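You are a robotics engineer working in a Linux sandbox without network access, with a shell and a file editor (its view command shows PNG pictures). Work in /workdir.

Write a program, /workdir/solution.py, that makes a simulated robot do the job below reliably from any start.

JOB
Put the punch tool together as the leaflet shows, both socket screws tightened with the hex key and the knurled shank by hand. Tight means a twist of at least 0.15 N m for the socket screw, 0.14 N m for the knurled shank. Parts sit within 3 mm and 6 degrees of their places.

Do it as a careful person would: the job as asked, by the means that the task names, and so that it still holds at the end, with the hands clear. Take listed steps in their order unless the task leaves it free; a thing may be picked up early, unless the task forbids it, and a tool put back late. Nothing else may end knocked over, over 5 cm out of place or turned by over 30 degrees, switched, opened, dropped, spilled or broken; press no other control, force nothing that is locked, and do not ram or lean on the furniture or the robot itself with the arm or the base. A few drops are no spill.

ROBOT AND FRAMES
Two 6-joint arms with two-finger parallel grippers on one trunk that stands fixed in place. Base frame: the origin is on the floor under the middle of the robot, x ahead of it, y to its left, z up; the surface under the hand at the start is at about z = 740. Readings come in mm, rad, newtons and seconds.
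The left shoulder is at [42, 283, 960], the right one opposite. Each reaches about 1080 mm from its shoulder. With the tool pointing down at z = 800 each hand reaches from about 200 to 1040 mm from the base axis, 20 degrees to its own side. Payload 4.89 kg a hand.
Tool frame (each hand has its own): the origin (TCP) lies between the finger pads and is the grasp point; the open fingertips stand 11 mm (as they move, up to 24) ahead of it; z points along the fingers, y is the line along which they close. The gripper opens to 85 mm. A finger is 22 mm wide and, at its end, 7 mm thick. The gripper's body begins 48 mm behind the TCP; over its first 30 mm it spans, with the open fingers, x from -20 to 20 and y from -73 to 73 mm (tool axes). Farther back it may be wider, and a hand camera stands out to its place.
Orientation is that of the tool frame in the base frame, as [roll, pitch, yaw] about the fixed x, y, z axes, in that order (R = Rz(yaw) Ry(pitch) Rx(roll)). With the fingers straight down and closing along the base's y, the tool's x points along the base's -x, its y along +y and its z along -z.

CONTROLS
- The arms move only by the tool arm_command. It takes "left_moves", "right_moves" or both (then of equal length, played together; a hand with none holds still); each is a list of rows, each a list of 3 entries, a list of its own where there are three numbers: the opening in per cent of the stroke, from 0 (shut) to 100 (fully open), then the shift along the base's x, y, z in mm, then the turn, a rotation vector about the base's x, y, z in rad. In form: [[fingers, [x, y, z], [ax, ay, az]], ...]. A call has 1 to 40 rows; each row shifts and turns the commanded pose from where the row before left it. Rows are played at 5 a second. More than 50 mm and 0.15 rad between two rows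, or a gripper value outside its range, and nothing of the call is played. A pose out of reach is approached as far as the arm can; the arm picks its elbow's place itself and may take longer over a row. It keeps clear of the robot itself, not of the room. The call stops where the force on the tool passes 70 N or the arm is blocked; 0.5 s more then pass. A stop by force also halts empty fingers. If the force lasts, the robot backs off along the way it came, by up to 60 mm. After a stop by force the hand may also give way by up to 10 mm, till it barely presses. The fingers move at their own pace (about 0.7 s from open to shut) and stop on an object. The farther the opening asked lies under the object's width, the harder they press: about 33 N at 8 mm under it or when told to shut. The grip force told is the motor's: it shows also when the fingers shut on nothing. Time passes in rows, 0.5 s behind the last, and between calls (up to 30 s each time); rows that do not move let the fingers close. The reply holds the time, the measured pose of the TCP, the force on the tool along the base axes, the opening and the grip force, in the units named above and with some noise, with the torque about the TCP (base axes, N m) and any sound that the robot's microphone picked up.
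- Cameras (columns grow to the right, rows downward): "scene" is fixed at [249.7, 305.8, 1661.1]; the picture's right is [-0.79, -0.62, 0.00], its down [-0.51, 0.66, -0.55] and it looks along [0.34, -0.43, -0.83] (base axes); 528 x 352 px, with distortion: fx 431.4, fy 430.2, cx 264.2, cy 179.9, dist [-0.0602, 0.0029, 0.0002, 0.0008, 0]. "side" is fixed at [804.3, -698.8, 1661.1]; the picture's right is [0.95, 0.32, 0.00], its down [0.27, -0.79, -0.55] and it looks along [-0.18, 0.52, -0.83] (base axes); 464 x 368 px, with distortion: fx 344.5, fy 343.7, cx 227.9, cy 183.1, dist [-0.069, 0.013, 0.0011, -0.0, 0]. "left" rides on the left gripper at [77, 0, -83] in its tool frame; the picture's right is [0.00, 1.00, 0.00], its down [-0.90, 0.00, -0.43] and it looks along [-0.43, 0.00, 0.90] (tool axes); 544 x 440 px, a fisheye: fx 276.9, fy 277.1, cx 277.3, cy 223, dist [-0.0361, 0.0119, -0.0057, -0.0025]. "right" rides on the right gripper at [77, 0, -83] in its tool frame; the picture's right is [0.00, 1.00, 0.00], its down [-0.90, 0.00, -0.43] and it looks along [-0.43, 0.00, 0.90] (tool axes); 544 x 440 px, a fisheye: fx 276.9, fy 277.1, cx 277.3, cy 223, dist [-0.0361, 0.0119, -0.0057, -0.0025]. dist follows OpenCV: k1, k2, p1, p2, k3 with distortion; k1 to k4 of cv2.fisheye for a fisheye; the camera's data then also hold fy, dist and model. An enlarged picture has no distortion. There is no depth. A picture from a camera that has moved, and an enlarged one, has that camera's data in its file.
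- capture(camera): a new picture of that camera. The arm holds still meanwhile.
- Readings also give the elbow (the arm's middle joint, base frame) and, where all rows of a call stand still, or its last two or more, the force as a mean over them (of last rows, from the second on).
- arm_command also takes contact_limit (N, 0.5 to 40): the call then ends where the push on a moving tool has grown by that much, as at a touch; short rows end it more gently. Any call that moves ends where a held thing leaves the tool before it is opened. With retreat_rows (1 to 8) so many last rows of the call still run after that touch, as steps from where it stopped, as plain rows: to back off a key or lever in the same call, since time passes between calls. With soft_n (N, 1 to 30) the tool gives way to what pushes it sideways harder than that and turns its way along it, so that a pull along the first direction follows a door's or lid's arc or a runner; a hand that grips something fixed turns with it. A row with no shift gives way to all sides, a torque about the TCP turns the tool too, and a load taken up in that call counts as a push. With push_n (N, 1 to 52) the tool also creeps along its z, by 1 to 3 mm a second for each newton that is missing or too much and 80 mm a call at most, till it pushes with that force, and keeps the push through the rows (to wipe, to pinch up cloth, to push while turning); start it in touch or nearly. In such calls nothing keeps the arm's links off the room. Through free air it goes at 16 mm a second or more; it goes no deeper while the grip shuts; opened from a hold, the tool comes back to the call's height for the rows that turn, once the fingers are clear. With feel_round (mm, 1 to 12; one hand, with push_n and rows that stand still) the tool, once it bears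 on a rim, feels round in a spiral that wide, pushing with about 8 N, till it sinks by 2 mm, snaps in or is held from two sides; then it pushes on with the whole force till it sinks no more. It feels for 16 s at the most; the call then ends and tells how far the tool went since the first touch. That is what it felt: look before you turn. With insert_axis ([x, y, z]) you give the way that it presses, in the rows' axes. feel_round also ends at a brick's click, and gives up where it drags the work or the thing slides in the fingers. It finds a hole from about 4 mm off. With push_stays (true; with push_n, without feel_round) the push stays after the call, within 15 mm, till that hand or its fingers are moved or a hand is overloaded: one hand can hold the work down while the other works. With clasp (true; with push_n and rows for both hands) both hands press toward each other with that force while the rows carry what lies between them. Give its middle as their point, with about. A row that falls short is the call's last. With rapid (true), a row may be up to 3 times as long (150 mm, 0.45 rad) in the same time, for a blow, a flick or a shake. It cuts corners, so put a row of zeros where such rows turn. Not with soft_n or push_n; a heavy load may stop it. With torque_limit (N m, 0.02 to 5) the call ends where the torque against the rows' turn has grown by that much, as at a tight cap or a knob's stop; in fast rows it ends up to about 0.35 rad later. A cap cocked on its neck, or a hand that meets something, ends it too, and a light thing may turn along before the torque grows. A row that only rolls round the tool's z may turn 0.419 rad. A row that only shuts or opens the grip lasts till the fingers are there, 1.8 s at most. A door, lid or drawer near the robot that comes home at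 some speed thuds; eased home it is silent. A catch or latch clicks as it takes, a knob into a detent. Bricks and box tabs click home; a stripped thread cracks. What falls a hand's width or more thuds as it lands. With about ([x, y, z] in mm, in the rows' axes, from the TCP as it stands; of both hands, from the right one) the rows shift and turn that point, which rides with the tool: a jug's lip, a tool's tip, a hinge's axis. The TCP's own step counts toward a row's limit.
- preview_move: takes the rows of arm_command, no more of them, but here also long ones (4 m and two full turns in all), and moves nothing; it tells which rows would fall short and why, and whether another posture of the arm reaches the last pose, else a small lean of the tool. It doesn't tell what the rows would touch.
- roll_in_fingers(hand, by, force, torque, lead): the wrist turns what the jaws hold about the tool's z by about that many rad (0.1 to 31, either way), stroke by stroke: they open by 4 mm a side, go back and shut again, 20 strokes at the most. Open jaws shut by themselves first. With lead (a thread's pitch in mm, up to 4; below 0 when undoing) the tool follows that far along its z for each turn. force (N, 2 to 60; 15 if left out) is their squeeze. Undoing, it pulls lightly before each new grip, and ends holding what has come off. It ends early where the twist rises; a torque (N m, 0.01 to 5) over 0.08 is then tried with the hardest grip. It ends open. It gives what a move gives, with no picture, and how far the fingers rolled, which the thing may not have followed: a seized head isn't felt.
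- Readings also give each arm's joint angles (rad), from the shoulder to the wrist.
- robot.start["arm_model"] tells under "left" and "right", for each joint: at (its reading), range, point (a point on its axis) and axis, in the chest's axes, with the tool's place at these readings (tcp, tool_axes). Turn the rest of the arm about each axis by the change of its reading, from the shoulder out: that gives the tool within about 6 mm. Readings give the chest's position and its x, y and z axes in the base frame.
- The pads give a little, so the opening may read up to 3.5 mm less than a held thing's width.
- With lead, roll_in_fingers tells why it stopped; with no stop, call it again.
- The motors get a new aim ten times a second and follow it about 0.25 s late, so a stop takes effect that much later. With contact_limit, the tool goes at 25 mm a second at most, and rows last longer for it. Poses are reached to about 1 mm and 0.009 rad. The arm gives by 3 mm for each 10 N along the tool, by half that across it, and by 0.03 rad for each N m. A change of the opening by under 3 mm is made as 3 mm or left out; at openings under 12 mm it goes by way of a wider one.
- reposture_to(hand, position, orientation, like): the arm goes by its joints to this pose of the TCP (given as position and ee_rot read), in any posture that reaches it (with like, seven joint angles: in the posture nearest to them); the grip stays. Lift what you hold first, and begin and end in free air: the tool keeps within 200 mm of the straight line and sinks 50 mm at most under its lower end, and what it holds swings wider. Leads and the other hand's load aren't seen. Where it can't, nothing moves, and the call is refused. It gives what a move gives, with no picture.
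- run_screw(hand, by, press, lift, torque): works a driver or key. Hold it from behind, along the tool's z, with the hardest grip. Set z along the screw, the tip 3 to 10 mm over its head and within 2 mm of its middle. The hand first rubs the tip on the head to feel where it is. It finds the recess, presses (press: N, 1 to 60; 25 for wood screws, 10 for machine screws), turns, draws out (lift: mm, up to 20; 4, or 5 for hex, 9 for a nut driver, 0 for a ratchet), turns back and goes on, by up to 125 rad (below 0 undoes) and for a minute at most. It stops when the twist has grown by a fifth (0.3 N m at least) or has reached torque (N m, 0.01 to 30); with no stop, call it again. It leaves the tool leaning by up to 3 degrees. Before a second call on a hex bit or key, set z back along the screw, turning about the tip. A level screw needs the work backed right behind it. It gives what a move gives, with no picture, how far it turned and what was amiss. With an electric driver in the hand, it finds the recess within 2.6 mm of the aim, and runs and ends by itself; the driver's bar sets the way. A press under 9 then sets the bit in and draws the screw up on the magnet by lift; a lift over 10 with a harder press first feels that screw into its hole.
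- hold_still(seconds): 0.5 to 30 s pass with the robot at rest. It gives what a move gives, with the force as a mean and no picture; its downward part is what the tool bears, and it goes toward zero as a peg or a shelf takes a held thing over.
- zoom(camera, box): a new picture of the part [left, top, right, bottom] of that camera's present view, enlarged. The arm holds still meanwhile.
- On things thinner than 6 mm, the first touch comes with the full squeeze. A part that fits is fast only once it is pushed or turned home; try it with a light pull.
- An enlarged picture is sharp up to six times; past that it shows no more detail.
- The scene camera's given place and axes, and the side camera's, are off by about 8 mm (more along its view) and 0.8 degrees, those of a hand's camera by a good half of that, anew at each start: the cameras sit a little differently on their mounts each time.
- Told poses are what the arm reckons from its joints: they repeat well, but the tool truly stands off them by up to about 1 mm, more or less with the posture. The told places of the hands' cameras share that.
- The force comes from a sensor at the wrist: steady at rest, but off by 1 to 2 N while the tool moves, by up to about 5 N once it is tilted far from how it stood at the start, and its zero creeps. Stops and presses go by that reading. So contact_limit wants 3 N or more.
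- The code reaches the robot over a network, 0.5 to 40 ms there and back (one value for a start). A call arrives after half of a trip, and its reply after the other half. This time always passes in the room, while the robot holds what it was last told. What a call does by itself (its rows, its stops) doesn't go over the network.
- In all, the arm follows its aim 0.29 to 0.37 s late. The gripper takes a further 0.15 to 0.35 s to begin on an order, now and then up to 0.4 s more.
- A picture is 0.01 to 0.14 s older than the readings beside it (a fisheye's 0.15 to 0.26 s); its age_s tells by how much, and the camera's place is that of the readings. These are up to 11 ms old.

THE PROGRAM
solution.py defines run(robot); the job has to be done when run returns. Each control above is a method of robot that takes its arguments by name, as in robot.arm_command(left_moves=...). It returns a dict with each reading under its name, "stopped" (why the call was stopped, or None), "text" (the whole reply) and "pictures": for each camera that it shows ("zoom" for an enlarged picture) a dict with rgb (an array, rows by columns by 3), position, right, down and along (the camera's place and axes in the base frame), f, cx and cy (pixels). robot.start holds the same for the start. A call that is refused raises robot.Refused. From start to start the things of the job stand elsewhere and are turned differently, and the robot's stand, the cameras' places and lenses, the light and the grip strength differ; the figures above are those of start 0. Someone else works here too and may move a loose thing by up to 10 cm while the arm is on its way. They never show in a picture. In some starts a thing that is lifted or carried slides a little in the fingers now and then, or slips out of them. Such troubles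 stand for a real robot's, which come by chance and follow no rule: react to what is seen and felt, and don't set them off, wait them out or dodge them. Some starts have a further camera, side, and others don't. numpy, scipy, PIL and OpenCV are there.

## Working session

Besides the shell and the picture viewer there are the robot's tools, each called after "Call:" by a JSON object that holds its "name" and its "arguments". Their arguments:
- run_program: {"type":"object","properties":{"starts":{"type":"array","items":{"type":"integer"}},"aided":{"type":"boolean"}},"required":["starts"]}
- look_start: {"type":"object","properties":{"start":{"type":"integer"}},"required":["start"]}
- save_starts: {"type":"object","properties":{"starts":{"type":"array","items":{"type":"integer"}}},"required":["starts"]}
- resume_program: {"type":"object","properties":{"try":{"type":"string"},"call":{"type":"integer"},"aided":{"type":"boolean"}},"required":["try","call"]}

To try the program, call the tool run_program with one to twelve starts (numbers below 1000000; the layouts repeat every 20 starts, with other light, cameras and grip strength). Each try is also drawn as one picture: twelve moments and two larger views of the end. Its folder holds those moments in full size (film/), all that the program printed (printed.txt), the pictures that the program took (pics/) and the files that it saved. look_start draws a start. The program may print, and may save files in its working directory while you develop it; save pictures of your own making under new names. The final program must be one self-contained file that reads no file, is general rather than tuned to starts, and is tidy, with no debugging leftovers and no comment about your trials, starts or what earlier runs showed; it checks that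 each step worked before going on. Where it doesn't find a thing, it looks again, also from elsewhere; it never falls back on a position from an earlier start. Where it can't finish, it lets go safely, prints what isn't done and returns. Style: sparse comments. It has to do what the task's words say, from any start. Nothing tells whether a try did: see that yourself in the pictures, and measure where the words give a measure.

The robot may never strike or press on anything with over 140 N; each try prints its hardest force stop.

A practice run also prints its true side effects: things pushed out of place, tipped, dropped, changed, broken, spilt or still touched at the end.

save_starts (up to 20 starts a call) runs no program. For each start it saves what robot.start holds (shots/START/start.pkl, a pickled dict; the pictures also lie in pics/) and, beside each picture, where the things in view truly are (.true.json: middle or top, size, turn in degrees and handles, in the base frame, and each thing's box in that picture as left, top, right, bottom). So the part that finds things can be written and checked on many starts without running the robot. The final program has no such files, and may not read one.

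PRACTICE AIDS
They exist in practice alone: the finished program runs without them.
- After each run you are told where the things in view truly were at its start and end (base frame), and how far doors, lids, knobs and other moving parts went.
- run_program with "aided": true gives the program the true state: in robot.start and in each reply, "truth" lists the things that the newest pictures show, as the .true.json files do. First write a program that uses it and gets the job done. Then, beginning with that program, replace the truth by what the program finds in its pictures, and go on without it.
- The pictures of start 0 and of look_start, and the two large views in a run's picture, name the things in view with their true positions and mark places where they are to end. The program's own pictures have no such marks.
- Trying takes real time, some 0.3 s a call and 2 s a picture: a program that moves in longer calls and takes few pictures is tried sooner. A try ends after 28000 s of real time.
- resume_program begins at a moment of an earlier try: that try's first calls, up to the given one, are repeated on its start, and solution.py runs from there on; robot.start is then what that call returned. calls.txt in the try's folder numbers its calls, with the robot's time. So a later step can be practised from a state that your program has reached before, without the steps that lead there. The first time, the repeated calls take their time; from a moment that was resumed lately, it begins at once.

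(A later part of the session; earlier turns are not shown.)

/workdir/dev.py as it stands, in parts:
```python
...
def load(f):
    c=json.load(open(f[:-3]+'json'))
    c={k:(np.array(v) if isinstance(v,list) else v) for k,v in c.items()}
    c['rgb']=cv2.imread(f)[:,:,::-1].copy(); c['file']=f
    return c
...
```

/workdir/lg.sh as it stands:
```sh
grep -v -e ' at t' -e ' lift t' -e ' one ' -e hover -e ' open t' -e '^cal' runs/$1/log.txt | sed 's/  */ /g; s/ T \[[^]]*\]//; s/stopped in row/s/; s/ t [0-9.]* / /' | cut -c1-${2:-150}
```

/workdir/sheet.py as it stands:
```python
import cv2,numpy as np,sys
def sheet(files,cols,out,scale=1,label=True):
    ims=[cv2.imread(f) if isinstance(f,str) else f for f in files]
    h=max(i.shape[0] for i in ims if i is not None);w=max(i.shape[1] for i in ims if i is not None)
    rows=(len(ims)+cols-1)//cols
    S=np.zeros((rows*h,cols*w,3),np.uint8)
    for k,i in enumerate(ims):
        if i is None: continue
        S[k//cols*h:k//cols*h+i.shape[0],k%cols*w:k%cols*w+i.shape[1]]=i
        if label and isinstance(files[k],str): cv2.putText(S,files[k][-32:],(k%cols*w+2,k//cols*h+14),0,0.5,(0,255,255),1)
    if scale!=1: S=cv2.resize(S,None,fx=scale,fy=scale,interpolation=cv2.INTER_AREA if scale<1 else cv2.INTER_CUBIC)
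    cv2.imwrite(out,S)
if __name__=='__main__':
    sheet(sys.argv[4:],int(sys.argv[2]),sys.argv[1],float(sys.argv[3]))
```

```bash
cd /workdir && cat src/d_survey.py src/e_arm.py
```

```text
class Survey:
    """Joins overlapping views into maps of the bench at any height, and finds shapes in them."""
    CELL = 1.5
    CORNER = np.array([200.0, -720.0])
    CELLS = (540, 860)

    def __init__(self, views):
        self.views, self.maps = views, {}
        self.grid = np.moveaxis(np.indices(self.CELLS), 0, -1) * self.CELL + self.CORNER
        self.free = [self.unscreened(v) for v in views]
        self.wood = [self.wood_of(v, free) for v, free in zip(views, self.free)]
        wood = (tint('wood', self.at(TABLE)[1]) > 0.7).astype(np.uint8)
        wood = cv2.morphologyEx(wood, cv2.MORPH_OPEN, np.ones((15, 15), np.uint8))
        self.bench = cv2.morphologyEx(wood, cv2.MORPH_CLOSE, np.ones((81, 81), np.uint8), borderValue=0)

    @staticmethod
    def unscreened(view):
        hidden = np.ones(view.rgb.shape[:2], np.uint8)
        cv2.circle(hidden, tuple(view.centre.astype(int).tolist()), int(0.92 * view.focal[0]), 0, -1)
        for shape, at in view.screens:
            for corners in shape.corners[:13]:
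                cv2.fillConvexPoly(hidden, cv2.convexHull(view.project(apply(at, corners)).astype(np.int32)), 1)
        return 1 - cv2.dilate(hidden, np.ones((11, 11), np.uint8), borderValue=1).astype(np.float32)

    def flatten(self, view, free, height):
        eye = view.eye
        low, high = ((eye[:2] + side * 1.2 * (eye[2] - height) - self.CORNER) / self.CELL for side in (-1, 1))
        part = tuple(slice(int(np.clip(a, 0, n - 9)), int(np.clip(b, 9, n))) for a, b, n in zip(low, high, self.CELLS))
        spots = self.grid[part]
        pixels = view.project(np.dstack([spots, np.full(spots.shape[:2], height)]))
        slant = norm(spots - eye[:2], axis=2) / (eye[2] - height)
        weight = np.maximum(2 * blur(sample(free, pixels), 3) - 1, 0) / (0.3 + slant ** 2) ** 2
        return part, sample(view.rgb, pixels), weight.astype(np.float32)

    def wood_of(self, view, free):
        _, rgb, weight = self.flatten(view, free, TABLE)
        values = chroma(blur(rgb, 1))[weight > 1]
        warmth = values.sum(1)
        return np.median(values[warmth > np.percentile(warmth, 80) - 0.2], 0)

    def at(self, height):
        """The edge field and the chroma relative to wood on a level plane."""
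        height = 2 * round(height / 2)
        if height not in self.maps:
            total = np.zeros(self.CELLS + (5,), np.float32)
            total[...] = [0, 0, -2e-4, -2e-4, 1e-3]
            for view, free, wood in zip(self.views, self.free, self.wood):
                part, rgb, weight = self.flatten(view, free, height)
                layers = np.dstack([edge_field(rgb, 0.5), chroma(rgb) - wood, np.ones_like(weight)])
                total[part] += layers * weight[..., None]
            self.maps[height] = total[..., :2] / total[..., 4:], total[..., 2:4] / total[..., 4:]
        return self.maps[height]

    def template(self, shape, rest, half):
        """The shape from straight above: its edge field, and its body against its surround."""
        back = inv(rest)
        points, tangents, weights = shape.outline(apply(back, Z * 1e5))
        points, tangents = apply(rest, points), unit((tangents @ rest[:3, :3].T)[:, :2])
        spots = (np.moveaxis(np.indices((2 * half + 1,) * 2), 0, -1) - half) * self.CELL
        top = points[:, 2].max()
        levels = top - np.arange(0.5, 20, 2)
        body = np.min([shape.distance(apply(back, np.dstack([spots, np.full(spots.shape[:2], z)])), hollow=True)
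                       for z in levels], 0) < 0
        ring = (cv2.dilate(body.astype(np.uint8), np.ones((9, 9), np.uint8)) > 0) & ~body
        lying = shape.round and abs(rest[2, 2]) < 0.7
        weights = weights * (lying | (points[:, 2] > top - 14))
        height = apply(rest, shape.middle)[2] if lying else weights @ points[:, 2] / weights.sum()
        return points[:, :2], tangents, weights / weights.sum(), np.float32(body / body.sum() - 0.7 * ring / ring.sum()), height

    def find(self, shape, rest, count=1, span=2 * PI):
        """The likeliest (score, pose) of a shape that rests so, anywhere and turned any way."""
        rest = pose(-apply(rest, shape.middle) * (X + Y)) @ rest
        reach = norm((abs(rest[:3, :3]) @ shape.size)[:2]) / 2
        half = int(reach / self.CELL) + 6
        points, tangents, weights, body, height = self.template(shape, rest, half)
        field, colour = self.at(height)
        layers = np.dstack([blur(field, 0.8), tint(shape.colour, colour) if shape.colour else 0 * field[..., 0]])
        layers = cv2.copyMakeBorder(layers, *[half] * 4, cv2.BORDER_CONSTANT)
        best, best_yaw = np.full(self.CELLS, -1.0), np.zeros(self.CELLS)
        for yaw in [0] if shape.round and abs(rest[2, 2]) > 0.99 else steps(-span / 2, span / 2, max(0.04, 4.5 / reach)):
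            R = pose(turn=Z * yaw)[:2, :2]
            kernel = np.zeros(body.shape + (3,), np.float32)
            i, j = np.round(points @ R.T / self.CELL + half).astype(int).T
            np.add.at(kernel[..., :2], (i, j), doubled(tangents @ R.T) * [1, -1] * weights[:, None])
            kernel[..., 2] = cv2.warpAffine(body, cv2.getRotationMatrix2D((half, half), np.degrees(yaw), 1), body.shape)
            score = cv2.matchTemplate(layers, kernel, cv2.TM_CCORR)
            best_yaw[score > best] = yaw
            best = np.maximum(best, score)
        found = []
        for _ in range(count):
            cell = np.unravel_index(best.argmax(), self.CELLS)
            found.append((best[cell], pose((*self.grid[cell], 0), Z * best_yaw[cell]) @ rest))
            cv2.circle(best, (int(cell[1]), int(cell[0])), int(0.9 * reach / self.CELL), -1, -1)
        return found

    def on_bench(self, point):
        cell = np.clip((point[:2] - self.CORNER) / self.CELL, 0, np.array(self.CELLS) - 1).astype(int)
        return bool(self.bench[tuple(cell)])


def resting(shape, floor=TABLE):
    """The ways in which a part can rest on a level surface: upright, lying, upside down."""
    upright = pose(Z * floor)
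    if not shape.round:
        return [upright]
    first, last = shape.solids[0], shape.solids[-1]
    span = last.low if last.radius > first.radius else last.high - first.high * (first is not last)
    lying = pose(turn=Y * (PI / 2 - np.arctan2(last.radius - first.radius, span)))
    lying[2, 3] = floor - apply(lying, shape.corners)[..., 2].min()
    return [upright, lying, pose(Z * (floor + shape.size[2]), Y * PI)]


# ---------------------------------------------------------------- the arms

class Trouble(Exception):
    """A step has not worked."""


class Arm:
    """One arm with its gripper and camera. The readings are shared between both arms."""

    def __init__(self, robot, side, readings):
        self.robot, self.side, self.readings = robot, side, readings
        self.sign = 1 if side == 'left' else -1
        self.model = {k: np.array(v, float) for k, v in robot.start['arm_model'][side].items()}
        self.chest = pose(readings['chest position'])
        self.chest[:3, :3] = np.transpose(readings['chest axes'])
        self.mount = np.zeros(6)
        self.lens = View(robot.start['pictures'][side], self.mount)
        self.camera = inv(self.tool) @ self.lens.told
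        self.aim, self.asked = self.tool, 85.0
        self.load = self.hold = None

    def read(self, name):
        return np.array(self.readings[f'{self.side}_{name}'], float)

    @property
    def tool(self):
        return pose(self.read('position'), Rotation.from_euler('xyz', self.read('ee_rot')).as_rotvec())

    @property
    def force(self):
        return self.read('contact_force')

    @property
    def opening(self):
        return float(self.read('opening'))

    def call(self, control, **arguments):
        try:
            reply = getattr(self.robot, control)(**arguments)
        except self.robot.Refused as refusal:
            raise Trouble(f'{control} was refused: {refusal}') from None
        self.readings.update(reply)
        # The arm stops in steps of about a millimetre, so its aim is reckoned from the rows.
        place = self.aim[:3, 3] + np.sum([row[1] for row in arguments.get(f'{self.side}_moves', ())], 0)
        miss = self.read('position') - place
        self.aim = pose(-0.8 * miss * (abs(miss) < 1.2)) @ self.tool
        return reply

    def rows(self, path, step=48.0, turn=0.14):
        """Rows that lead from the present pose through the path."""
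        rows = []
        for A, B in zip([self.aim, *path], path):
            shift, spin = B[:3, 3] - A[:3, 3], turn_between(A, B)
            n = int(max(norm(shift) / step, norm(spin) / turn)) + 1
            rows += [[self.asked / 0.85, (shift / n).tolist(), (spin / n).tolist()]] * n
        return rows

    def still(self, count):
        return [[self.asked / 0.85, [0, 0, 0], [0, 0, 0]]] * count

    def play(self, rows, **options):
        """Returns why the arm stopped early, if it did."""
        for first in range(0, len(rows), 40):
            stopped = self.call('arm_command', **{f'{self.side}_moves': rows[first:first + 40]}, **options)['stopped']
            if stopped:
                return stopped
        return None

    def move(self, *path, step=48.0, rest=0, **options):
        return self.play(self.rows(path, step) + self.still(rest), **options)

    def shift(self, by, **options):
        return self.move(pose(by) @ self.aim, **options)

    def grip(self, opening):
        self.asked = float(np.clip(opening, 0, 85))
        self.play(self.still(1))

    def picture(self, point=None, radius=None):
        """The whole view, or an enlarged one of a ball about the point."""
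        if point is None:
            taken = self.call('capture', camera=self.side)['pictures'][self.side]
        else:
            self.lens.told = self.tool @ self.camera
            size = np.array(self.lens.rgb.shape[1::-1])
            half = int(np.clip(radius * self.lens.scale(point), 45, size.min() / 2 - 1))
            centre = np.clip(self.lens.project(point), half, size - half).astype(int)
            box = [*(centre - half).tolist(), *(centre + half).tolist()]
            taken = self.call('zoom', camera=self.side, box=box)['pictures']['zoom']
        return View(taken, self.mount, [(gripper(self.opening), self.tool)])

    def links(self, angles):
        """Each joint's point and axis, and the tool's pose, at these joint angles."""
        T, points, axes = self.chest, [], []
        for point, axis, change in zip(self.model['point'], self.model['axis'], angles - self.model['at']):
            points.append(apply(T, point))
            axes.append(T[:3, :3] @ axis)
            T = T @ turned_about(point, axis * change)
        return np.array(points), np.array(axes), T @ frame(self.model['tcp'], *self.model['tool_axes'][[2, 0]])

    def solve(self, goal, angles):
        """The joint angles, near those given, that put the tool at the goal; None if out of reach."""
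        for _ in range(8):
            points, axes, T = self.links(angles)
            error = np.r_[goal[:3, 3] - T[:3, 3], 300 * turn_between(T, goal)]
            if norm(error) < 1:
                low, high = self.model['range'].T
                inside = (abs(angles - (low + high) / 2) <= np.maximum((high - low) / 2 - 0.06, 1e-6)).all()
                return angles if inside and min(np.sin(angles[[3, 5]])) > 0.25 else None
            J = np.c_[np.cross(axes, T[:3, 3] - points), 300 * axes].T
            angles = angles + J.T @ np.linalg.solve(J @ J.T + 25 * np.eye(6), error)
        return None

    def spine(self, angles):
        """Points along the middle of the forearm and the wrist."""
        points, _, T = self.links(angles)
        joints = [*points[3:6], points[6] - 100 * T[:3, 2]]
        return np.vstack([np.linspace(a, b, n) for a, b, n in zip(joints, joints[1:], (9, 4, 4))])
```

```bash
cd /workdir && cat exp/lib1.py exp/e2.py
```

```text
import os,pickle,time
np.set_printoptions(precision=2,suppress=True,linewidth=170)
START=int(os.getcwd().split('start')[-1].split('_')[0])
LOG=open('log.txt','w')
def log(*a): print(*a,file=LOG,flush=True)
def show(T): return '%s z%s'%(T[:3,3].round(2),np.array2string(T[:3,2],precision=3))
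def down(p,yaw=0): return frame(p,-Z,-heading(yaw))
def st(a,tag,s=None): log('  ',tag,'t',a.readings['time_s'],a.tool[:3,3],'F',a.force,'T',a.read('ft_torque'),'op',a.opening,float(a.read('grip_force')),(s or '')[:150])
def travel(a,T,z=1020,rest=3):
    A=a.tool.copy();B=T.copy();A[2,3]=max(z,A[2,3]);B[2,3]=max(z,B[2,3])
    M=down((A[:3,3]+B[:3,3])/2)
    s=a.move(A,*([M] if norm(turn_between(A,B))>2.5 else []),B,T,rest=rest)
    if s or norm(a.tool[:3,3]-T[:3,3])>5: st(a,'TRAVEL',s);extra(a)
def settle(a,T,n=3):
    for _ in range(n):
        if norm(a.tool[:3,3]-T[:3,3])<.25: break
        a.move(T,rest=1)
def vantage(p,yaw,tilt=0,hh=80,off=15):
    return pose(p,Z*yaw)@pose(turn=Y*tilt)@down((0,0,0))@pose((off,0,-hh))
def calibrate(a,B):
    vs=[];p=B+Z*28
    for k,(yaw,tilt,hh,off) in enumerate(((1.5,0,130,55),(0,-.55,120,30),(0,.45,120,30),(-1.5,0,130,55))):
        travel(a,vantage(p,yaw,tilt,hh,off),z=1000*(k==0));vs.append(a.picture(p,100))
    T,s=refine(BASE,pose(B),vs,[8,8,5,.002,.002,.03],6,mount=a.mount);a.base=T
    log('cal',a.side,show(T),s,a.mount)
def locate(a,shape,T,yaws=(-.8,.8),spread=(3,3,.5,.02,.02,.02),others=(),hh=80):
    vs=[];p=apply(T,shape.middle)
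    for k,y in enumerate(yaws):
        travel(a,vantage(p,y,hh=hh+shape.size[2]/2),z=1000*(k==0));vs.append(a.picture(p,norm(shape.size)/2+8))
    F,s=refine(shape,T,vs,spread,4,others);log('locate',shape.name,show(F),'d',F[:3,3]-T[:3,3],round(s,2))
    return F
def pick(a,shape,T,G,width,gap=14):
    a.asked=width+gap
    travel(a,G@pose(-Z*40),z=0,rest=1);settle(a,G@pose(-Z*40))
    s=a.move(G,step=5,contact_limit=5);st(a,'at',s);settle(a,G)
    a.grip(0);st(a,'shut');a.hold=inv(a.tool)@T;a.hold[1,3]=0 if shape.round else a.hold[1,3];a.load=shape
    st(a,'lift',a.shift(Z*25,step=5))
def observe(b,p):
    d=heading(b.sign*2.1)
    C=frame(p*(X+Y)+d*350+Z*990,-d*350-Z*(990-p[2]),-np.cross(Z,d));return C@inv(b.camera)
def measure(a,b,others=()):
    T=a.tool@a.hold;p=apply(T,a.load.middle*(X+Y));r=max(45,norm(a.load.size)/2)
    vs=[a.picture(p,r),b.picture(p,r)];vs[1].screens+=vs[0].screens;vs[1].told=a.base@inv(b.base)@vs[1].told
    for v in vs:
        F,s=refine(a.load,T,[v],[1.5,.7,1,.01,.04,.02],2,others,axes=a.tool@pose(Z*15),slack=.5);log('    one',show(inv(a.tool)@F),round(s,2))
    F,s=refine(a.load,T,vs,[1.5,.7,1,.01,.04,.02],2,others,axes=a.tool@pose(Z*15),slack=.4)
    log('   hold',show(a.hold),'->',show(inv(a.tool)@F),round(s,2));a.hold=inv(a.tool)@F
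def fit(a,b,place,enter,yaw=0,others=(),force=15,keep=False):
    goal=a.base@pose(place)
    def tool(up):
        if a.load.round:
            D=down((0,0,0),yaw);v=(D@a.hold)[:3,2];D=pose(turn=unit(np.cross(v,Z))*angle_between(v,Z))@D
            return pose(goal[:3,3]+Z*up-(D@a.hold)[:3,3])@D
        c=[pose(Z*up)@goal@pose(turn=Z*k)@inv(a.hold) for k in ((0,) if a.load is STRIPPER else (0,PI))]
        return min(c,key=lambda T:norm(turn_between(T,a.tool)))
    travel(a,tool(enter+8));b.move(observe(b,goal[:3,3]+Z*enter),rest=3)
    measure(a,b,others);settle(a,tool(enter+3));st(a,'hover')
    z0=tool(0)[2,3]
    for lim in (4,8):
        s=a.move(pose(Z*(z0-3-a.tool[2,3]))@a.tool,step=4,contact_limit=lim);st(a,'left %.1f'%(a.tool[2,3]-z0),s and s[:20])
        if a.tool[2,3]-z0<1: break
    s=a.play(a.still(6),push_n=force);st(a,'push left %.1f'%(a.tool[2,3]-z0),s)
    a.shift(Z*a.force[2]*.45);st(a,'relaxed left %.1f'%(a.tool[2,3]-z0))
    if keep: return
    shape=a.load;a.grip(a.opening+12);st(a,'open');a.shift(Z*50,rest=3)
    seat(a,b,shape,goal)
def seat(a,b,shape,goal):
    p=apply(goal,shape.middle);vs=[a.picture(p,max(40,norm(shape.size)/2)),b.picture(p,max(40,norm(shape.size)/2))];vs[1].screens+=vs[0].screens;vs[1].told=a.base@inv(b.base)@vs[1].told
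    F,s=refine(shape,goal,vs,[.5,.5,5,.01,.01,.01],6,[(BASE,a.base)]);log('  SEAT',shape.name,show(inv(a.base)@F),round(s,2))
def press(a,b,shape,place,top,proud,yaw=0,off=(0,0,0)):
    goal=a.base@pose(place);G=down(apply(goal,Z*top+off)+Z*fingertip(0),yaw);z0=G[2,3]
    a.grip(0);a.move(pose(Z*(proud+4))@G,rest=1);settle(a,pose(Z*(proud+4))@G)
    s=a.shift(-Z*(proud+6),step=4,contact_limit=5);st(a,'touch left %.1f'%(a.tool[2,3]-z0))
    for f in (20,35,52,52):
        s=a.play(a.still(7),push_n=f);st(a,'press%d left %.1f'%(f,a.tool[2,3]-z0),s);extra(a)
    a.shift(Z*60,step=10,rest=3);seat(a,b,shape,goal)
def extra(a):
    for l in a.readings['text'].split('\n'):
        if l and not l.startswith(('left_','right_','chest','time_s','left joints','right joints')): log('      TEXT',l[:600])
def stand(a,shape,T,grab,phi,width,low):
    u=unit(T[:3,2]*(X+Y));p=apply(T,Z*grab);p[2]=740+low
    G=frame(p,-Z*np.cos(phi)-u*np.sin(phi),Z)@pose((11,0,-fingertip(width)))
    a.asked=width+12;travel(a,pose(Z*50)@G,z=960);settle(a,pose(Z*50)@G)
    s=a.move(G,step=4,contact_limit=4);st(a,'at %s'%(a.tool[:3,3]-G[:3,3]),s)
    a.grip(0);st(a,'shut');a.hold=inv(a.tool)@T;a.hold[1,3]=0;a.load=shape
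    st(a,'lift',a.shift(Z*25,step=5));a.shift(Z*150)
def park(a): travel(a,observe(a,B+Z*40))
B=np.array([608,-100,740.])
def setup(robot,old=None):
    rd=dict(robot.start)
    if old:
        S=pickle.load(open(f'/workdir/runs/{old}/state.pkl','rb'));keep=robot.start;robot.start=S['start'];rd=dict(robot.start)
    L,R=Arm(robot,'left',rd),Arm(robot,'right',rd)
    if old:
        rd.update(keep)
        for a in (L,R): a.mount[:],a.base=S[a.side];a.asked=min(85,a.opening);a.aim=a.tool
    else:
        park(R);calibrate(L,B);park(L);calibrate(R,B);park(R)
    pickle.dump({'start':dict(robot.start),**{a.side:(a.mount,a.base) for a in (L,R)}},open('state.pkl','wb'))
    return L,R
def upright(a,b,shape,p,depth,width,place,enter,yaw=0,others=(),hh=80,yaws=(-.8,.8),fy=0):
    T=locate(a,shape,pose(p),others=others,hh=hh,yaws=yaws)
    G=down(apply(T,Z*(shape.size[2]-depth/2))+Z*(fingertip(width)-depth/2),yaw)
    pick(a,shape,T,G,width);fit(a,b,place,enter,fy)
def plate(a,b,shape,T,width,low,place,enter):
    T=locate(a,shape,T,spread=(3,3,1,.003,.003,.03),hh=100)
    G=min((T@down(Z*(low+fingertip(width)),y) for y in (-PI/2,PI/2)),key=lambda G:norm(turn_between(G,down((0,0,0),.5))))
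    pick(a,shape,T,G,width,10);fit(a,b,place,enter)
RK=[(RACK,pose((690,165,740)))]
def run(robot):
    L,R=setup(robot)
    if START in (3,43):
        for y,s in ((190,-1),(240,1)):
            upright(L,R,DOWEL,(665,y,754),14,8,(20,48*s,14),14,others=RK,hh=110)
            press(L,R,DOWEL,(20,48*s,14),38,14,off=(0,3.5*(s>0),0))
        park(L)
        for p,s in (((419,-206,740),1),((507,-399,740),-1)):
            upright(R,L,BUTTON,p,8.5,20,(-8,48*s,14),14)
            press(R,L,BUTTON,(-8,48*s,14),24,14)
        plate(R,L,STRIPPER,pose((485,-54,740),Z*np.radians(118+90)),54,3,(5,0,28),24)
        park(R)
        upright(L,R,SCREW,(715,90,754),7,13,(20,-18,28),19,others=RK,hh=110)
        T=locate(L,SCREW,frame((654.66,35.2,743.88),(.763,-.64,.096)),spread=(3,3,.3,.01,.01,.1),hh=120)
        stand(L,SCREW,T,31,.8,13,1);fit(L,R,(20,18,38),9,yaw=2.44,force=1)
    if START in (23,63):
        for y,s in ((190,-1),(240,1)): upright(L,R,PILLAR,(715,y,754),28,16,(-8,82*s,5),23,others=RK,yaw=.9)
        park(L)
        for p,s in (((441,-321,740),1),((751,-138,740),-1)): upright(R,L,SPRING,p,17,25.6,(-8,82*s,28),87,hh=120)
        for p,s in (((416,-432,740),1),((595,-510,740),-1)): upright(R,L,BUSH,p,15,22,(-8,82*s,69),46)
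        plate(R,L,BAR,pose((702,-381,760),Z*.05),30,-4,(-8,0,73),42)
        press(R,L,BAR,(-8,0,73),12,22,yaw=PI/2)
        upright(R,L,PUNCH,(732,24,740),7.5,14,(-8,-48,43),42,hh=100)
        plate(R,L,HEAD,pose((762,-380,760)),30,-4,(-8,0,93),22)
        T=locate(R,SHANK,frame((585.71,-354.71,753.7),(-.44,.898,0)),spread=(3,3,.3,.01,.01,.1))
        stand(R,SHANK,T,24,.8,27,2)
        fit(R,L,(-100,-200,0),0,yaw=-1.1,force=3)
```

```bash
cd /workdir && cat exp/e3.py exp/e5.py exp/e4.py t4.py t5.py t2.py; ls runs; ls runs/007_start20 runs/007_start20/pics | head -80
```

```text
def sight(L,R,S,tag):
    head=apply(S,Z*35);vs=[L.picture(head+Z*5,40),R.picture(head+Z*20,60)];vs[1].screens+=vs[0].screens;vs[1].told=L.base@inv(R.base)@vs[1].told
    fixed=[(BASE,L.base),(STRIPPER,L.base@pose((5,0,28)))];K=L.tool@L.hold
    for v in vs:
        c=v.centre.copy();v.screens.append((KEY,K));s=anchor(v,fixed,head);v.screens.pop()
    S,s=refine(SCREW,S,vs,[.5,.5,4,.01,.01,.01],5,fixed+[(KEY,K)],slack=.1);log('  SCREW',show(inv(L.base)@S),round(s,2))
    F,s=search(KEY,K,vs,[1.5,.5,2,.04,.03,.01],fixed,L.tool,.1);F,s=search(BLADE,F,vs,[.2,.2,.7,.005,.005,.01],[(Shape('h',KEY.solids[1:]),F)],L.tool,.1);L.hold=inv(L.tool)@F;log('  KEY',show(L.hold),round(s,2))
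    ims=[]
    for v in vs:
        im=v.rgb[:,:,::-1].copy();im=(255*(im/255.)**.6).astype(np.uint8)
        for sh,T in ((SCREW,S),(KEY,F)):
            for u in v.trace(sh,T,())[1]: im[int(u[1]+.5),int(u[0]+.5)]=(0,255,0)
        ims.append(im[120:420,150:400])
    cv2.imwrite(f'sight{tag}.png',np.vstack(ims))
    return S
def over(L,S,up,yaw=0):
    D=down((0,0,0),yaw);D=pose(turn=np.cross((D@L.hold)[:3,2],Z))@D;return pose(apply(S,Z*35)+Z*up-(D@L.hold)[:3,3])@D
def getkey(robot):
    L,R=setup(robot,f'010_start{START}')
    L.grip(60);L.shift((-100,80,120));travel(L,down((560,200,1020)))
    T=locate(L,KEY,pose((570,290,756)),spread=(8,8,3,.03,.03,.1),hh=70,yaws=(-1,1),others=[(STAND,pose((572,290,740)))])
    G=T@down(Z*130);pick(L,KEY,T,G,17);L.shift(Z*80,step=10)
    S=L.base@pose((20,-18,27.5))
    travel(L,over(L,S,12),z=1060)
    R.move(observe(R,apply(S,Z*55)),rest=3)
    return L,R,S
def run(robot):
    L,R,S=getkey(robot)
    q=L.read('joint angles');y0=-q[6]*np.sign(L.links(q)[1][6,2]);log(q,y0)
    L.move(over(L,S,8,y0+1.4),over(L,S,7,y0+2.85),rest=3)
    for k in range(9):
        S=sight(L,R,S,k);G=over(L,S,1.5,y0+2.85);L.move(G,rest=1);z0=G[2,3]-1.5;st(L,'before %s'%(L.tool[:3,3]-G[:3,3]))
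        for j in range(5 if k<3 else 1):
            s=L.play([[0,[0,0,0],[0,0,-.14]]]*(8 if k<3 else 40),push_n=4,torque_limit=.3,about=((L.tool@L.hold)[:3,3]-L.tool[:3,3]).tolist())
            log('     turn',(L.tool@L.hold)[:3,3]-apply(S,Z*35),L.force,L.read('ft_torque'),s or '');extra(L)
            if s or L.tool[2,3]-z0<-9: break
        if s:
            for j in range(6):
                s=L.play([[0,[0,0,0],[0,0,-.015]]]*2+L.still(2),push_n=6);st(L,'more %.3f'%L.read('joint angles')[6],s);extra(L)
                if abs(L.read('ft_torque')[2])>.45: break
            L.play([[0,[0,0,0],[0,0,.06]]]);st(L,'back')
            L.shift(Z*12,step=4,rest=3);st(L,'out');sight(L,R,S,99);return
        L.shift(Z*12,step=4);L.move(*[over(L,S,7,y0+y) for y in (-1,1,2.85)],rest=3)
def sight(L,R,S,tag):
    head=apply(S,Z*35);vs=[L.picture(head+Z*5,40),R.picture(head+Z*20,60)];vs[1].screens+=vs[0].screens;vs[1].told=L.base@inv(R.base)@vs[1].told
    fixed=[(BASE,L.base),(STRIPPER,L.base@pose((5,0,28)))];K=L.tool@L.hold
    for v in vs:
        c=v.centre.copy();v.screens.append((KEY,K));s=anchor(v,fixed,head);v.screens.pop()
    S,s=refine(SCREW,S,vs,[.5,.5,4,.01,.01,.01],5,fixed+[(KEY,K)],slack=.1);0
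    F,s=search(KEY,K,vs,[1.5,.5,2,.04,.03,.01],fixed,L.tool,.1);F,s=search(BLADE,F,vs,[.2,.2,.7,.005,.005,.01],[(Shape('h',KEY.solids[1:]),F)],L.tool,.1);L.hold=inv(L.tool)@F;log(tag,L.readings['time_s'],L.force,(L.tool@L.hold)[:3,3]-head,show(L.hold),round(s,2))
    ims=[]
    for v in vs:
        im=v.rgb[:,:,::-1].copy();im=(255*(im/255.)**.6).astype(np.uint8)
        for sh,T in ((SCREW,S),(KEY,F)):
            for u in v.trace(sh,T,())[1]: im[int(u[1]+.5),int(u[0]+.5)]=(0,255,0)
        ims.append(im[120:420,150:400])
    cv2.imwrite(f'sight{tag}.png',np.vstack(ims))
    return S
def over(L,S,up,yaw=0):
    D=down((0,0,0),yaw);D=pose(turn=np.cross((D@L.hold)[:3,2],Z))@D;return pose(apply(S,Z*35)+Z*up-(D@L.hold)[:3,3])@D
def getkey(robot):
    L,R=setup(robot,f'010_start{START}')
    L.grip(60);L.shift((-100,80,120));travel(L,down((560,200,1020)))
    T=locate(L,KEY,pose((570,290,756)),spread=(8,8,3,.03,.03,.1),hh=70,yaws=(-1,1),others=[(STAND,pose((572,290,740)))])
    G=T@down(Z*130);pick(L,KEY,T,G,17);L.shift(Z*80,step=10)
    S=L.base@pose((20,-18,27.5))
    travel(L,over(L,S,12),z=1060)
    R.move(observe(R,apply(S,Z*55)),rest=3)
    return L,R,S
def run(robot):
    L,R,S=getkey(robot)
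    q=L.read('joint angles');y0=-q[6]*np.sign(L.links(q)[1][6,2])
    sight(L,R,S,'a')
    for k in range(2):
        L.move(over(L,S,8,y0),over(L,S,7,y0+2.85),rest=3);sight(L,R,S,'b%d'%k)
        L.move(over(L,S,8,y0),over(L,S,7,y0-2.75),rest=3);sight(L,R,S,'c%d'%k)
    for k in range(3):
        L.move(over(L,S,8,y0),over(L,S,7,y0+2.85),rest=3)
        S=sight(L,R,S,'d%dback'%k);G=over(L,S,1.5,y0+2.85);L.move(G,rest=1)
        s=L.play([[0,[0,0,0],[0,0,-.14]]]*40,push_n=4,torque_limit=.3,about=((L.tool@L.hold)[:3,3]-L.tool[:3,3]).tolist())
        L.play(L.still(2));sight(L,R,S,'d%dend'%k)
        L.shift(Z*12,step=4,rest=3);sight(L,R,S,'d%dout'%k)
def run(robot):
    rd=dict(robot.start);L=Arm(robot,'left',rd);L.grip(20)
    L.move(down((628,-60,980)),rest=3);D=[]
    rs=np.random.default_rng(START)
    def go(d,w=(0,0,0),rest=1):
        L.play([[L.asked/.85,list(map(float,d)),list(map(float,w))]]+L.still(rest));D.append(np.r_[d,w,L.tool[:3,3],turn_between(down((0,0,0)),L.tool),L.read('joint angles')])
    go((0,0,0))
    for ax in (X,Y):
        for k in range(12): go(ax*.2)
        for k in range(12): go(-ax*.2)
    for k in range(3): go((0,0,0),rest=5)
    for k in range(8): go(-Z*1.5)
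    for k in range(8): go(Z*1.5)
    for k in range(10): go(Z*6+X*.2);go(-Z*6)
    for k in range(40): go(rs.normal(size=3)*2)
    np.save('D.npy',D)
from dev import *
out=[]
S=pickle.load(open('runs/015_start3/state.pkl','rb'))
Lb,Rb=S['left'][1],S['right'][1]
def pair_(run,n,h,op):
    o='left' if h=='right' else 'right'
    c=load(f'runs/{run}/pics/{n:03}_zoom.png');tool=tool_of(c)
    vs=[View(c,S[h][0],[(gripper(op),tool)]),View(load(f'runs/{run}/pics/{n+1:03}_zoom.png'),S[o][0],[(gripper(op),tool)])]
    vs[1].told=S[h][1]@inv(S[o][1])@vs[1].told
    return vs,tool
for n in (333,345,360):
    vs,tool=pair_('015_start3',n,'left',17.5);fixed=[(BASE,Lb),(STRIPPER,Lb@pose((5,0,28)))]
    for v in vs: c=v.centre.copy();print(anchor(v,fixed,apply(Lb,(20,-18,60))),v.centre-c)
    t=time.time();F,s=search(KEY,tool@frame(Z*130,-Z),vs,[1,.5,2,.04,.04,.01],fixed,tool,.1);print(show(inv(tool)@F),s,time.time()-t)
    out+=[overlay(v,[(KEY,F)],False,330) for v in vs]
vs,tool=pair_('009_start3',188,'right',54)
t=time.time();F,s=search(STRIPPER,tool@frame((0,0,27),-Z,-Y if tool[0,1]<0 else Y),vs,[4,.4,4,.05,.1,.01],(),tool@pose(Z*12),.3);print(show(inv(tool)@F),s,time.time()-t)
out+=[overlay(v,[(STRIPPER,F)],False,330) for v in vs]
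sheet(out,4,'/tmp/a.png')
from dev import *
S=pickle.load(open('runs/015_start3/state.pkl','rb'));C={h:cal(S[h][0]) for h in HANDS}
vs=[View(load(f),C['left']) for f in ('runs/011_start3/pics/313_zoom.png','runs/011_start3/pics/316_zoom.png','runs/015_start3/pics/315_zoom.png','runs/004_start3/pics/053_zoom.png')]
K,s=search(KEY,pose((568,290,755)),vs,[2,2,2,.02,.02,.05]);print(show(K),s)
for v in vs: v.screens=[(KEY,K)]
mk=lambda a,h,x,y,f,r:Shape('stand',[Box((-a,-a,0),(a,a,h)),Box((-x,-y,0),(x,y,f))],[hole(r,f,h)])
sh,T=dims(mk,[12,55,24,29,11,4.5],pose((*K[:2,3],740)),vs,[1,1,.3,.001,.001,.02],2,(4,2,.6))
out=[overlay(v,[(sh,T)],size=330) for v in vs]
vs=[View(load(f),C['right'],[(BAR,pose((701.4,-380.5,760),Z*.05)),(HEAD,pose((761.3,-379.8,760)))]) for f in sorted(glob.glob('runs/010_start23/pics/*zoom.png')) if norm(tool_of(load(f))[:2,3]-(730,-380))<70]
print(len(vs))
mk=lambda x,y,h,a,b,c,d:Shape('tr',[Box((-x,-y,0),(x,y,h))]+[Box((-a,k*b-c,0),(a,k*b+c,d)) for k in (-1,1)])
sh,T=dims(mk,[58,82,12,46,62,4.5,20],pose((730,-380,740)),vs,[3,3,.3,.001,.001,.02],4,(3,1))
out+=[overlay(v,[(sh,T)],size=330) for v in vs]
sheet(out,4,'/tmp/a.png')
from dev import *
M=pickle.load(open('mount3.pkl','rb'))
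def V(h,*ks): return [View(load('runs/004_start3/pics/%03d_zoom.png'%k),M[h]) for k in ks]
out=[];S=[5,5,.2,.002,.002,.05]
def do(make,d,T,vs,spread=S,n=1,**k):
    s,T=dims(make,d,T,vs,spread,**k)
    for v in vs[:n]: out.append(overlay(v,[(s,T)]))
R=np.radians
vs,B=survey_views(22)
key=lambda h,r,l:Shape('key',[Cylinder(r,-l,l,1.5,pose(Z*h,Y*PI/2)),Cylinder(3.2,60,h)])
do(key,[148,9,42],pose((573,243,740)),[vs[2],vs[8],vs[4],vs[6]],[8,8,.2,.01,.01,.05],2,reach=8,rng=(6,3,1))
do(lambda a,b,c,d,h:Shape('stand',[Box((-a,-b,0),(a,b,c)),Box((-d,-d,0),(d,d,h))],[hole(4.5,10,h)]),[23,29,12,13,55],pose((573,243,740)),[vs[2],vs[8],vs[4],vs[0]],n=2,reach=8,rng=(8,3,1))
do(lambda t,w,h:Shape('leaf',[Box((0,-w,0),(1,w,h),pose(turn=Y*t/100))]),[50,208,290],pose((837,-173,740),Z*.05),[vs[1],vs[10],vs[11],vs[3]],reach=8,rng=(15,5,1))
do(lambda a,b,c,d,e,f:Shape('trestle',[Box((-a,-b,0),(a,b,c)),Box((-d,e-f,0),(d,e+f,20)),Box((-d,-e-f,0),(d,-e+f,20))]),[60,82,12,50,62,4],pose((730,-380,740)),V('right',27,23,4),reach=8,rng=(6,3,1))
v=V('right',22,23,17,4,27)
sv=[View(load(f),M['right']) for f in sorted(glob.glob('runs/004_start3/pics/*right.png'))]
best=max(((raw_score(SHANK,T,v[:2]),T) for x in range(558,576,2) for y in range(-346,-326,2) for a in (105,115,125) for T in [pose((x,y,753),Z*R(a))@pose(turn=Y*PI/2)@pose(-17*Z)]),key=lambda a:a[0])
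print(best[0])
do(lambda r,l,c:Shape('shank',[Cylinder(r,17-l/2,17+l/2,c)]),[13,34,1.5],best[1],v[:3],[3,3,3,.02,.02,.1],2,rng=(3,1,.5))
sheet(out,4,'/tmp/a.png')
002_start3
003_start3
004_start3
005_start0
005_start1
005_start2
005_start4
006_start3
007_start20
007_start22
007_start25
007_start26
007_start27
007_start28
007_start31
007_start33
007_start35
007_start36
007_start37
007_start39
008_start3
009_start23
009_start3
010_start23
010_start3
010_start43
010_start63
011_start3
012_start23
013_start3
014_start3
015_start3
016_start15
017_start3
018_start3
019_start3
runs/007_start20:
calls.txt
film
film.png
pics
printed.txt
solution.py

runs/007_start20/pics:
000_left.json
000_left.png
000_right.json
000_right.png
000_scene.json
000_scene.png
000_side.json
000_side.png
002_left.json
002_left.png
003_right.json
003_right.png
005_left.json
005_left.png
006_right.json
006_right.png
009_left.json
009_left.png
010_right.json
010_right.png
012_left.json
012_left.png
013_right.json
013_right.png
015_left.json
015_left.png
016_right.json
016_right.png
019_left.json
019_left.png
020_right.json
020_right.png
026_right.json
026_right.png
027_zoom.json
027_zoom.png
031_right.json
031_right.png
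032_zoom.json
032_zoom.png
035_right.json
035_right.png
036_zoom.json
036_zoom.png
040_right.json
040_right.png
041_zoom.json
041_zoom.png
047_left.json
047_left.png
048_zoom.json
048_zoom.png
052_left.json
052_left.png
053_zoom.json
053_zoom.png
056_left.json
056_left.png
057_zoom.json
057_zoom.png
061_left.json
061_left.png
062_zoom.json
062_zoom.png
```

View /workdir/start0/pics/000_scene.png

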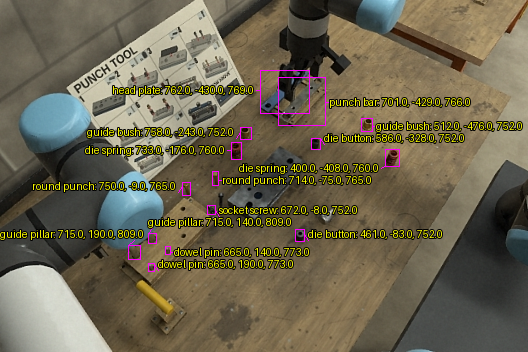

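View /workdir/leaflet.png

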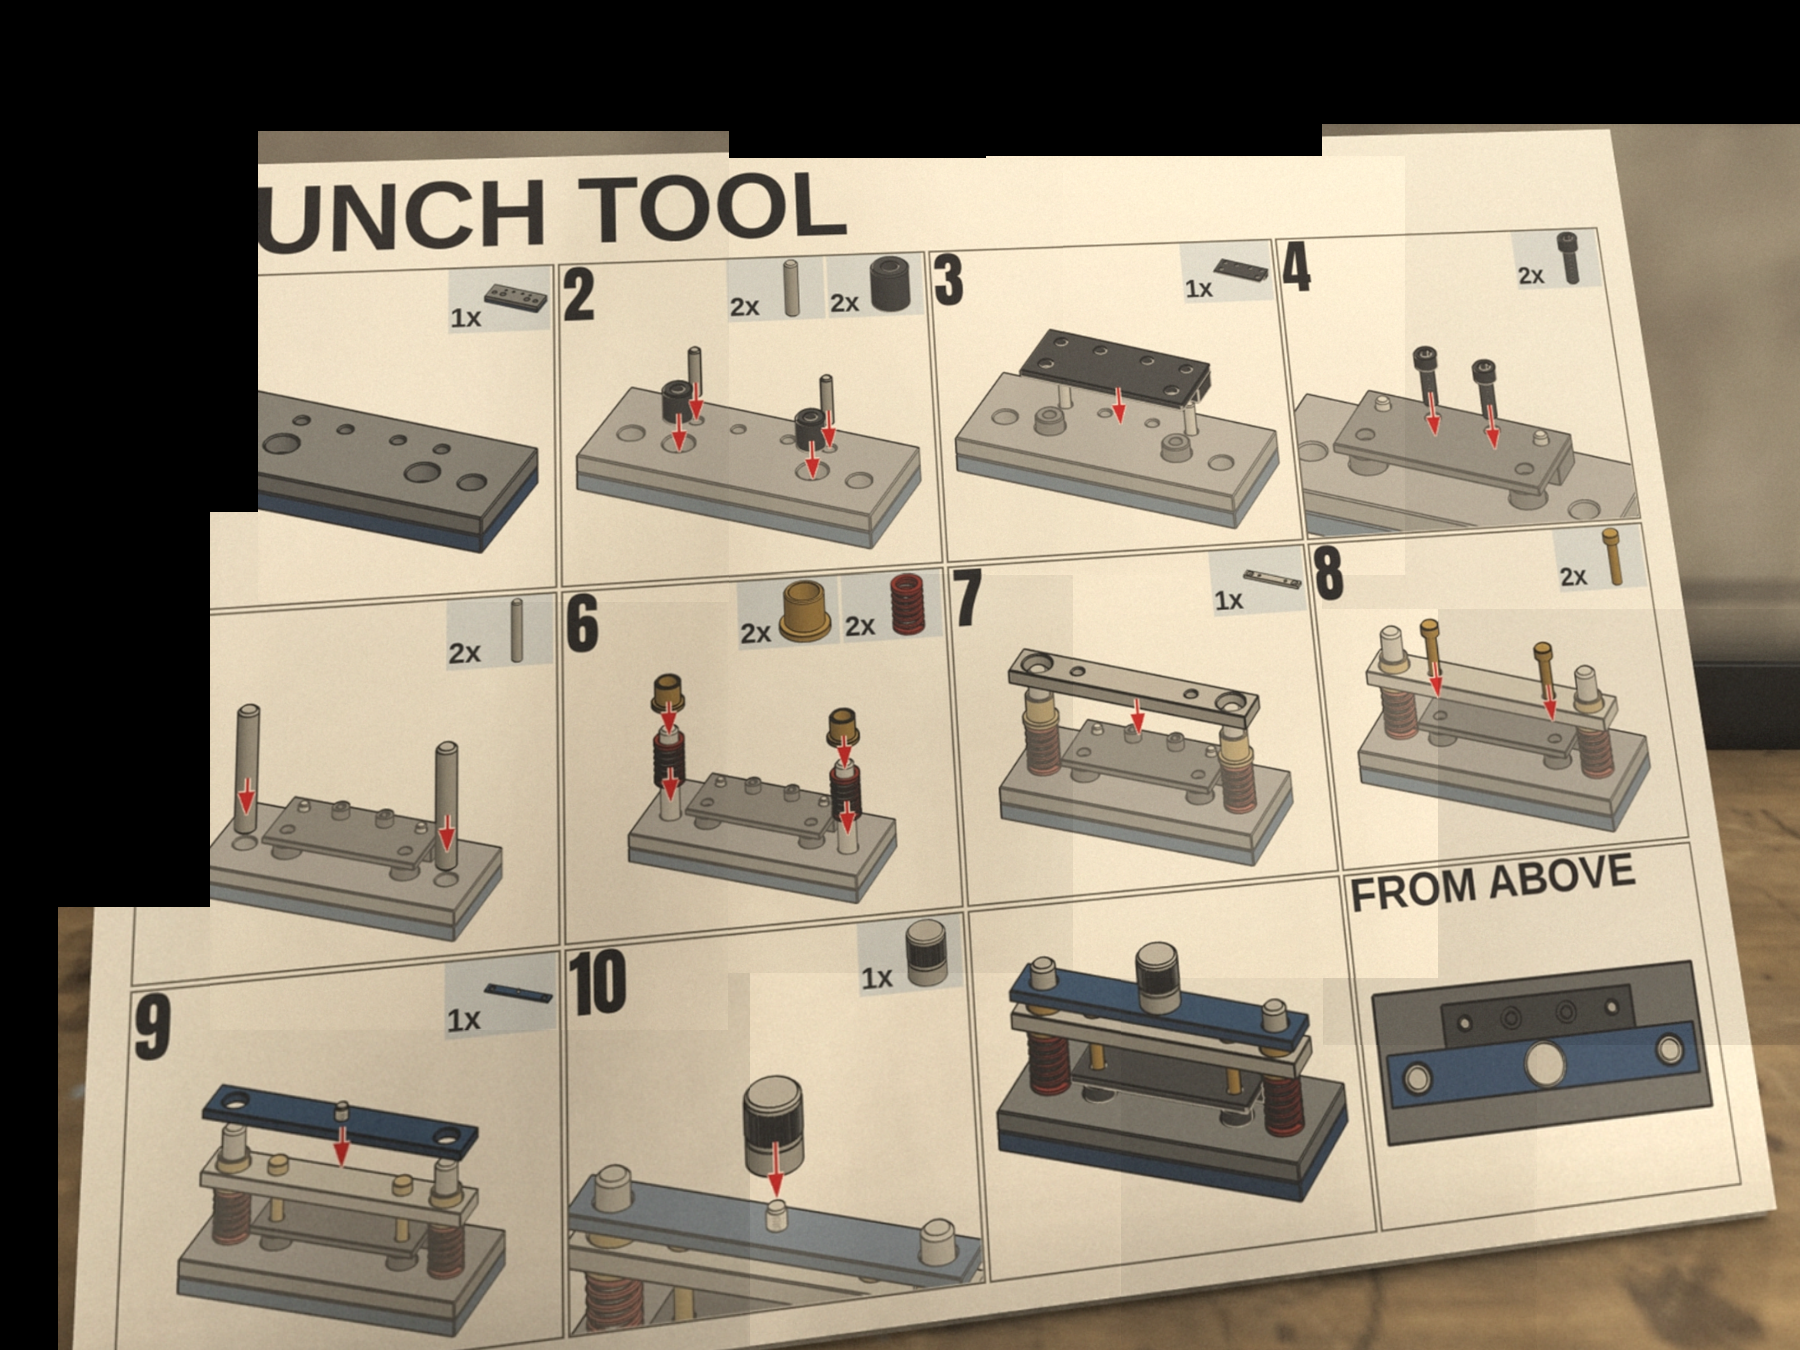

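```bash
cd /workdir && sh lg.sh 010_start43 140 | head -48; python3 - <<'E'
from dev import *
sheet([f'shots/{s}/pics/000_scene.png' for s in range(20)],5,'/tmp/a.png',0.6,False)
S=pickle.load(open('shots/0/start.pkl','rb'));print({k:np.array(v).round(2).tolist() for k,v in S['arm_model']['left'].items()})
E
free -m; nproc
```

```text
locate dowel pin [666.28 190.99 753.85] z[0.003 0.002 1. ] d [ 1.28 0.99 -0.15] 0.58
 shut [666.6 191. 802.1] F [ 0.2 -1.8 0.2] op 8.1 40.9 
 hold [ 0.46 0. 48.25] z[-0.006 0.001 -1. ] -> [ 0.98 1.01 47.59] z[-0.008 0.003 -1. ] 0.47
 left 12.9 [ 629.5 -147.8 814.1] F [-0.3 -0.9 0.3] op 8.1 41.0 s 3 (le
 left 12.8 [ 629.5 -148. 814. ] F [-0.4 -1.1 0.6] op 8.1 40.8 s 3 (le
 push left 7.7 [ 630. -148.3 808.9] F [-1.8 1.3 9.6] op 8.1 40.6 
 relaxed left 7.6 [ 630. -148.3 808.8] F [-0.3 0.1 2.9] op 8.1 40.3 
 SEAT dowel pin [ 20.01 -47.92 22.18] z[ 0.011 -0.007 1. ] 0.46
 touch left 7.1 [ 629.4 -147.3 822.6] F [ 0. -0.7 0.9] op 0.0 30.7 
 press20 left 2.3 [ 629.4 -147.6 817.8] F [-4.2 1.1 19.1] op 0.0 30.8 
 press35 left -0.2 [ 629.3 -147. 815.3] F [-7.3 4.4 33.9] op 0.0 30.6 
 press52 left -0.3 [ 629.2 -147.1 815.2] F [-12.1 10.5 52.9] op 0.0 31.0 
 press52 left -0.3 [ 629.2 -147.1 815.2] F [-12.1 10.3 52.8] op 0.0 30.6 
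 SEAT dowel pin [ 20. -47.91 15.13] z[ 0.011 -0.019 1. ] 0.47
locate dowel pin [666.19 241.36 754.01] z[0.002 0.001 1. ] d [1.19 1.36 0.01] 0.59
 shut [666.4 241.2 802. ] F [ 0.3 -3.1 -0.5] op 8.1 41.2 
 hold [ 0.31 0. 47.99] z[-0.004 -0.005 -1. ] -> [ 0.87 1. 47.57] z[ 0. -0.003 -1. ] 0.41
 left 12.1 [629.7 -52.1 813.3] F [ 0.3 -0.3 -0.6] op 8.1 40.6 s 4 (le
 left 8.8 [630.2 -52.3 810. ] F [ 0.6 -0.1 -0.6] op 8.1 40.2 s 4 (le
 push left 7.0 [630.6 -52.2 808.2] F [-1. 2. 14.1] op 8.1 40.9 
 relaxed left 7.0 [630.7 -52.2 808.2] F [-0.2 0.3 2.7] op 8.1 40.9 
 SEAT dowel pin [20.13 48.13 21.25] z[ 0.028 -0.008 1. ] 0.48
 touch left 6.5 [628.7 -48.1 822.1] F [ 0.1 -0.1 1. ] op 0.0 33.1 
 press20 left 6.2 [629.8 -49.2 821.8] F [-2.3 0.3 19.9] op 0.0 33.2 
 press35 left 5.4 [629.7 -49.1 821. ] F [-6.3 3.6 35.8] op 0.0 32.9 
 press52 left 4.6 [629.2 -49.2 820.2] F [-10.5 6.6 50.9] op 0.0 32.3 
 press52 left 3.2 [629. -48.7 818.8] F [-12.2 6.9 50.9] op 0.0 32.4 
 SEAT dowel pin [20.46 47.91 18.3 ] z[ 0.027 -0.017 0.999] 0.46
locate die button [ 418.5 -206.78 739.86] z[ 0.003 -0.002 1. ] d [-0.5 -0.78 -0.14] 0.69
 shut [ 418.7 -205.9 779.1] F [-0.2 -0.4 0.2] op 19.6 41.0 
 hold [ 0.12 0. 39.24] z[-0.001 0.002 -1. ] -> [-0.4 -0.3 39.29] z[-0.004 0.006 -1. ] 0.58
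 left 8.2 [599.6 -52.4 801. ] F [ 2.2 0.5 -4.9] op 18.5 41.1 s 4 (ri
 left 6.8 [599.6 -52.8 799.6] F [ 0.8 -0.5 -3.3] op 18.5 40.6 s 3 (ri
 push left 3.1 [600.2 -52.6 795.9] F [-1.7 -0.5 13.2] op 18.5 40.1 
 relaxed left 3.1 [600.3 -52.5 795.9] F [2.6 1.8 1.7] op 18.5 40.8 
 SEAT die button [-7.33 48.49 17.19] z[-0.001 -0.002 1. ] 0.61
 touch left 2.9 [600.1 -53.4 804.4] F [ 0. -0.3 1. ] op 0.0 33.2 
 press20 left -0.4 [600.2 -53.4 801.1] F [-4.7 -3.3 19. ] op 0.0 30.6 
 press35 left -0.5 [600.2 -53.4 801. ] F [-8.7 -5.5 34.7] op 0.0 29.9 
 press52 left -0.5 [600.2 -53.4 801. ] F [-13.5 -8.1 52.6] op 0.0 31.1 
 press52 left -0.5 [600.2 -53.4 801. ] F [-13.5 -8.2 52.6] op 0.0 30.8 
 SEAT die button [-6.96 48.43 14.26] z[0.003 0.001 1. ] 0.62
locate die button [ 507.09 -399.18 739.83] z[ 0.001 -0.002 1. ] d [ 0.09 -0.18 -0.17] 0.68
 shut [ 507. -399.4 779.2] F [ 0.1 -0.4 0.1] op 0.0 33.0 
 hold [ 0.14 0. 39.37] z[-0.007 -0.005 -1. ] -> [-2.58 -1.4 38.3 ] z[ 0.017 -0. -1. ] 0.16
 left -0.8 [ 597.9 -148.5 791.1] F [-0.1 -0.4 0.9] op 0.0 32.8 s 6 (ri
 push left -0.9 [ 597.9 -148.5 791. ] F [-3.9 -2.1 14.6] op 0.0 31.0 
 relaxed left -0.8 [ 597.9 -148.5 791.1] F [-0.1 -0.4 0.3] op 0.0 33.2 
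               total        used        free      shared  buff/cache   available
Mem:            3984         391        3533          13         282        3593
Swap:              0           0           0
2Traceback (most recent call last):
  File "<stdin>", line 3, in <module>
numpy._core._exceptions._UFuncOutputCastingError: Cannot cast ufunc 'multiply' output from dtype('float64') to dtype('bool') with casting rule 'same_kind'
```

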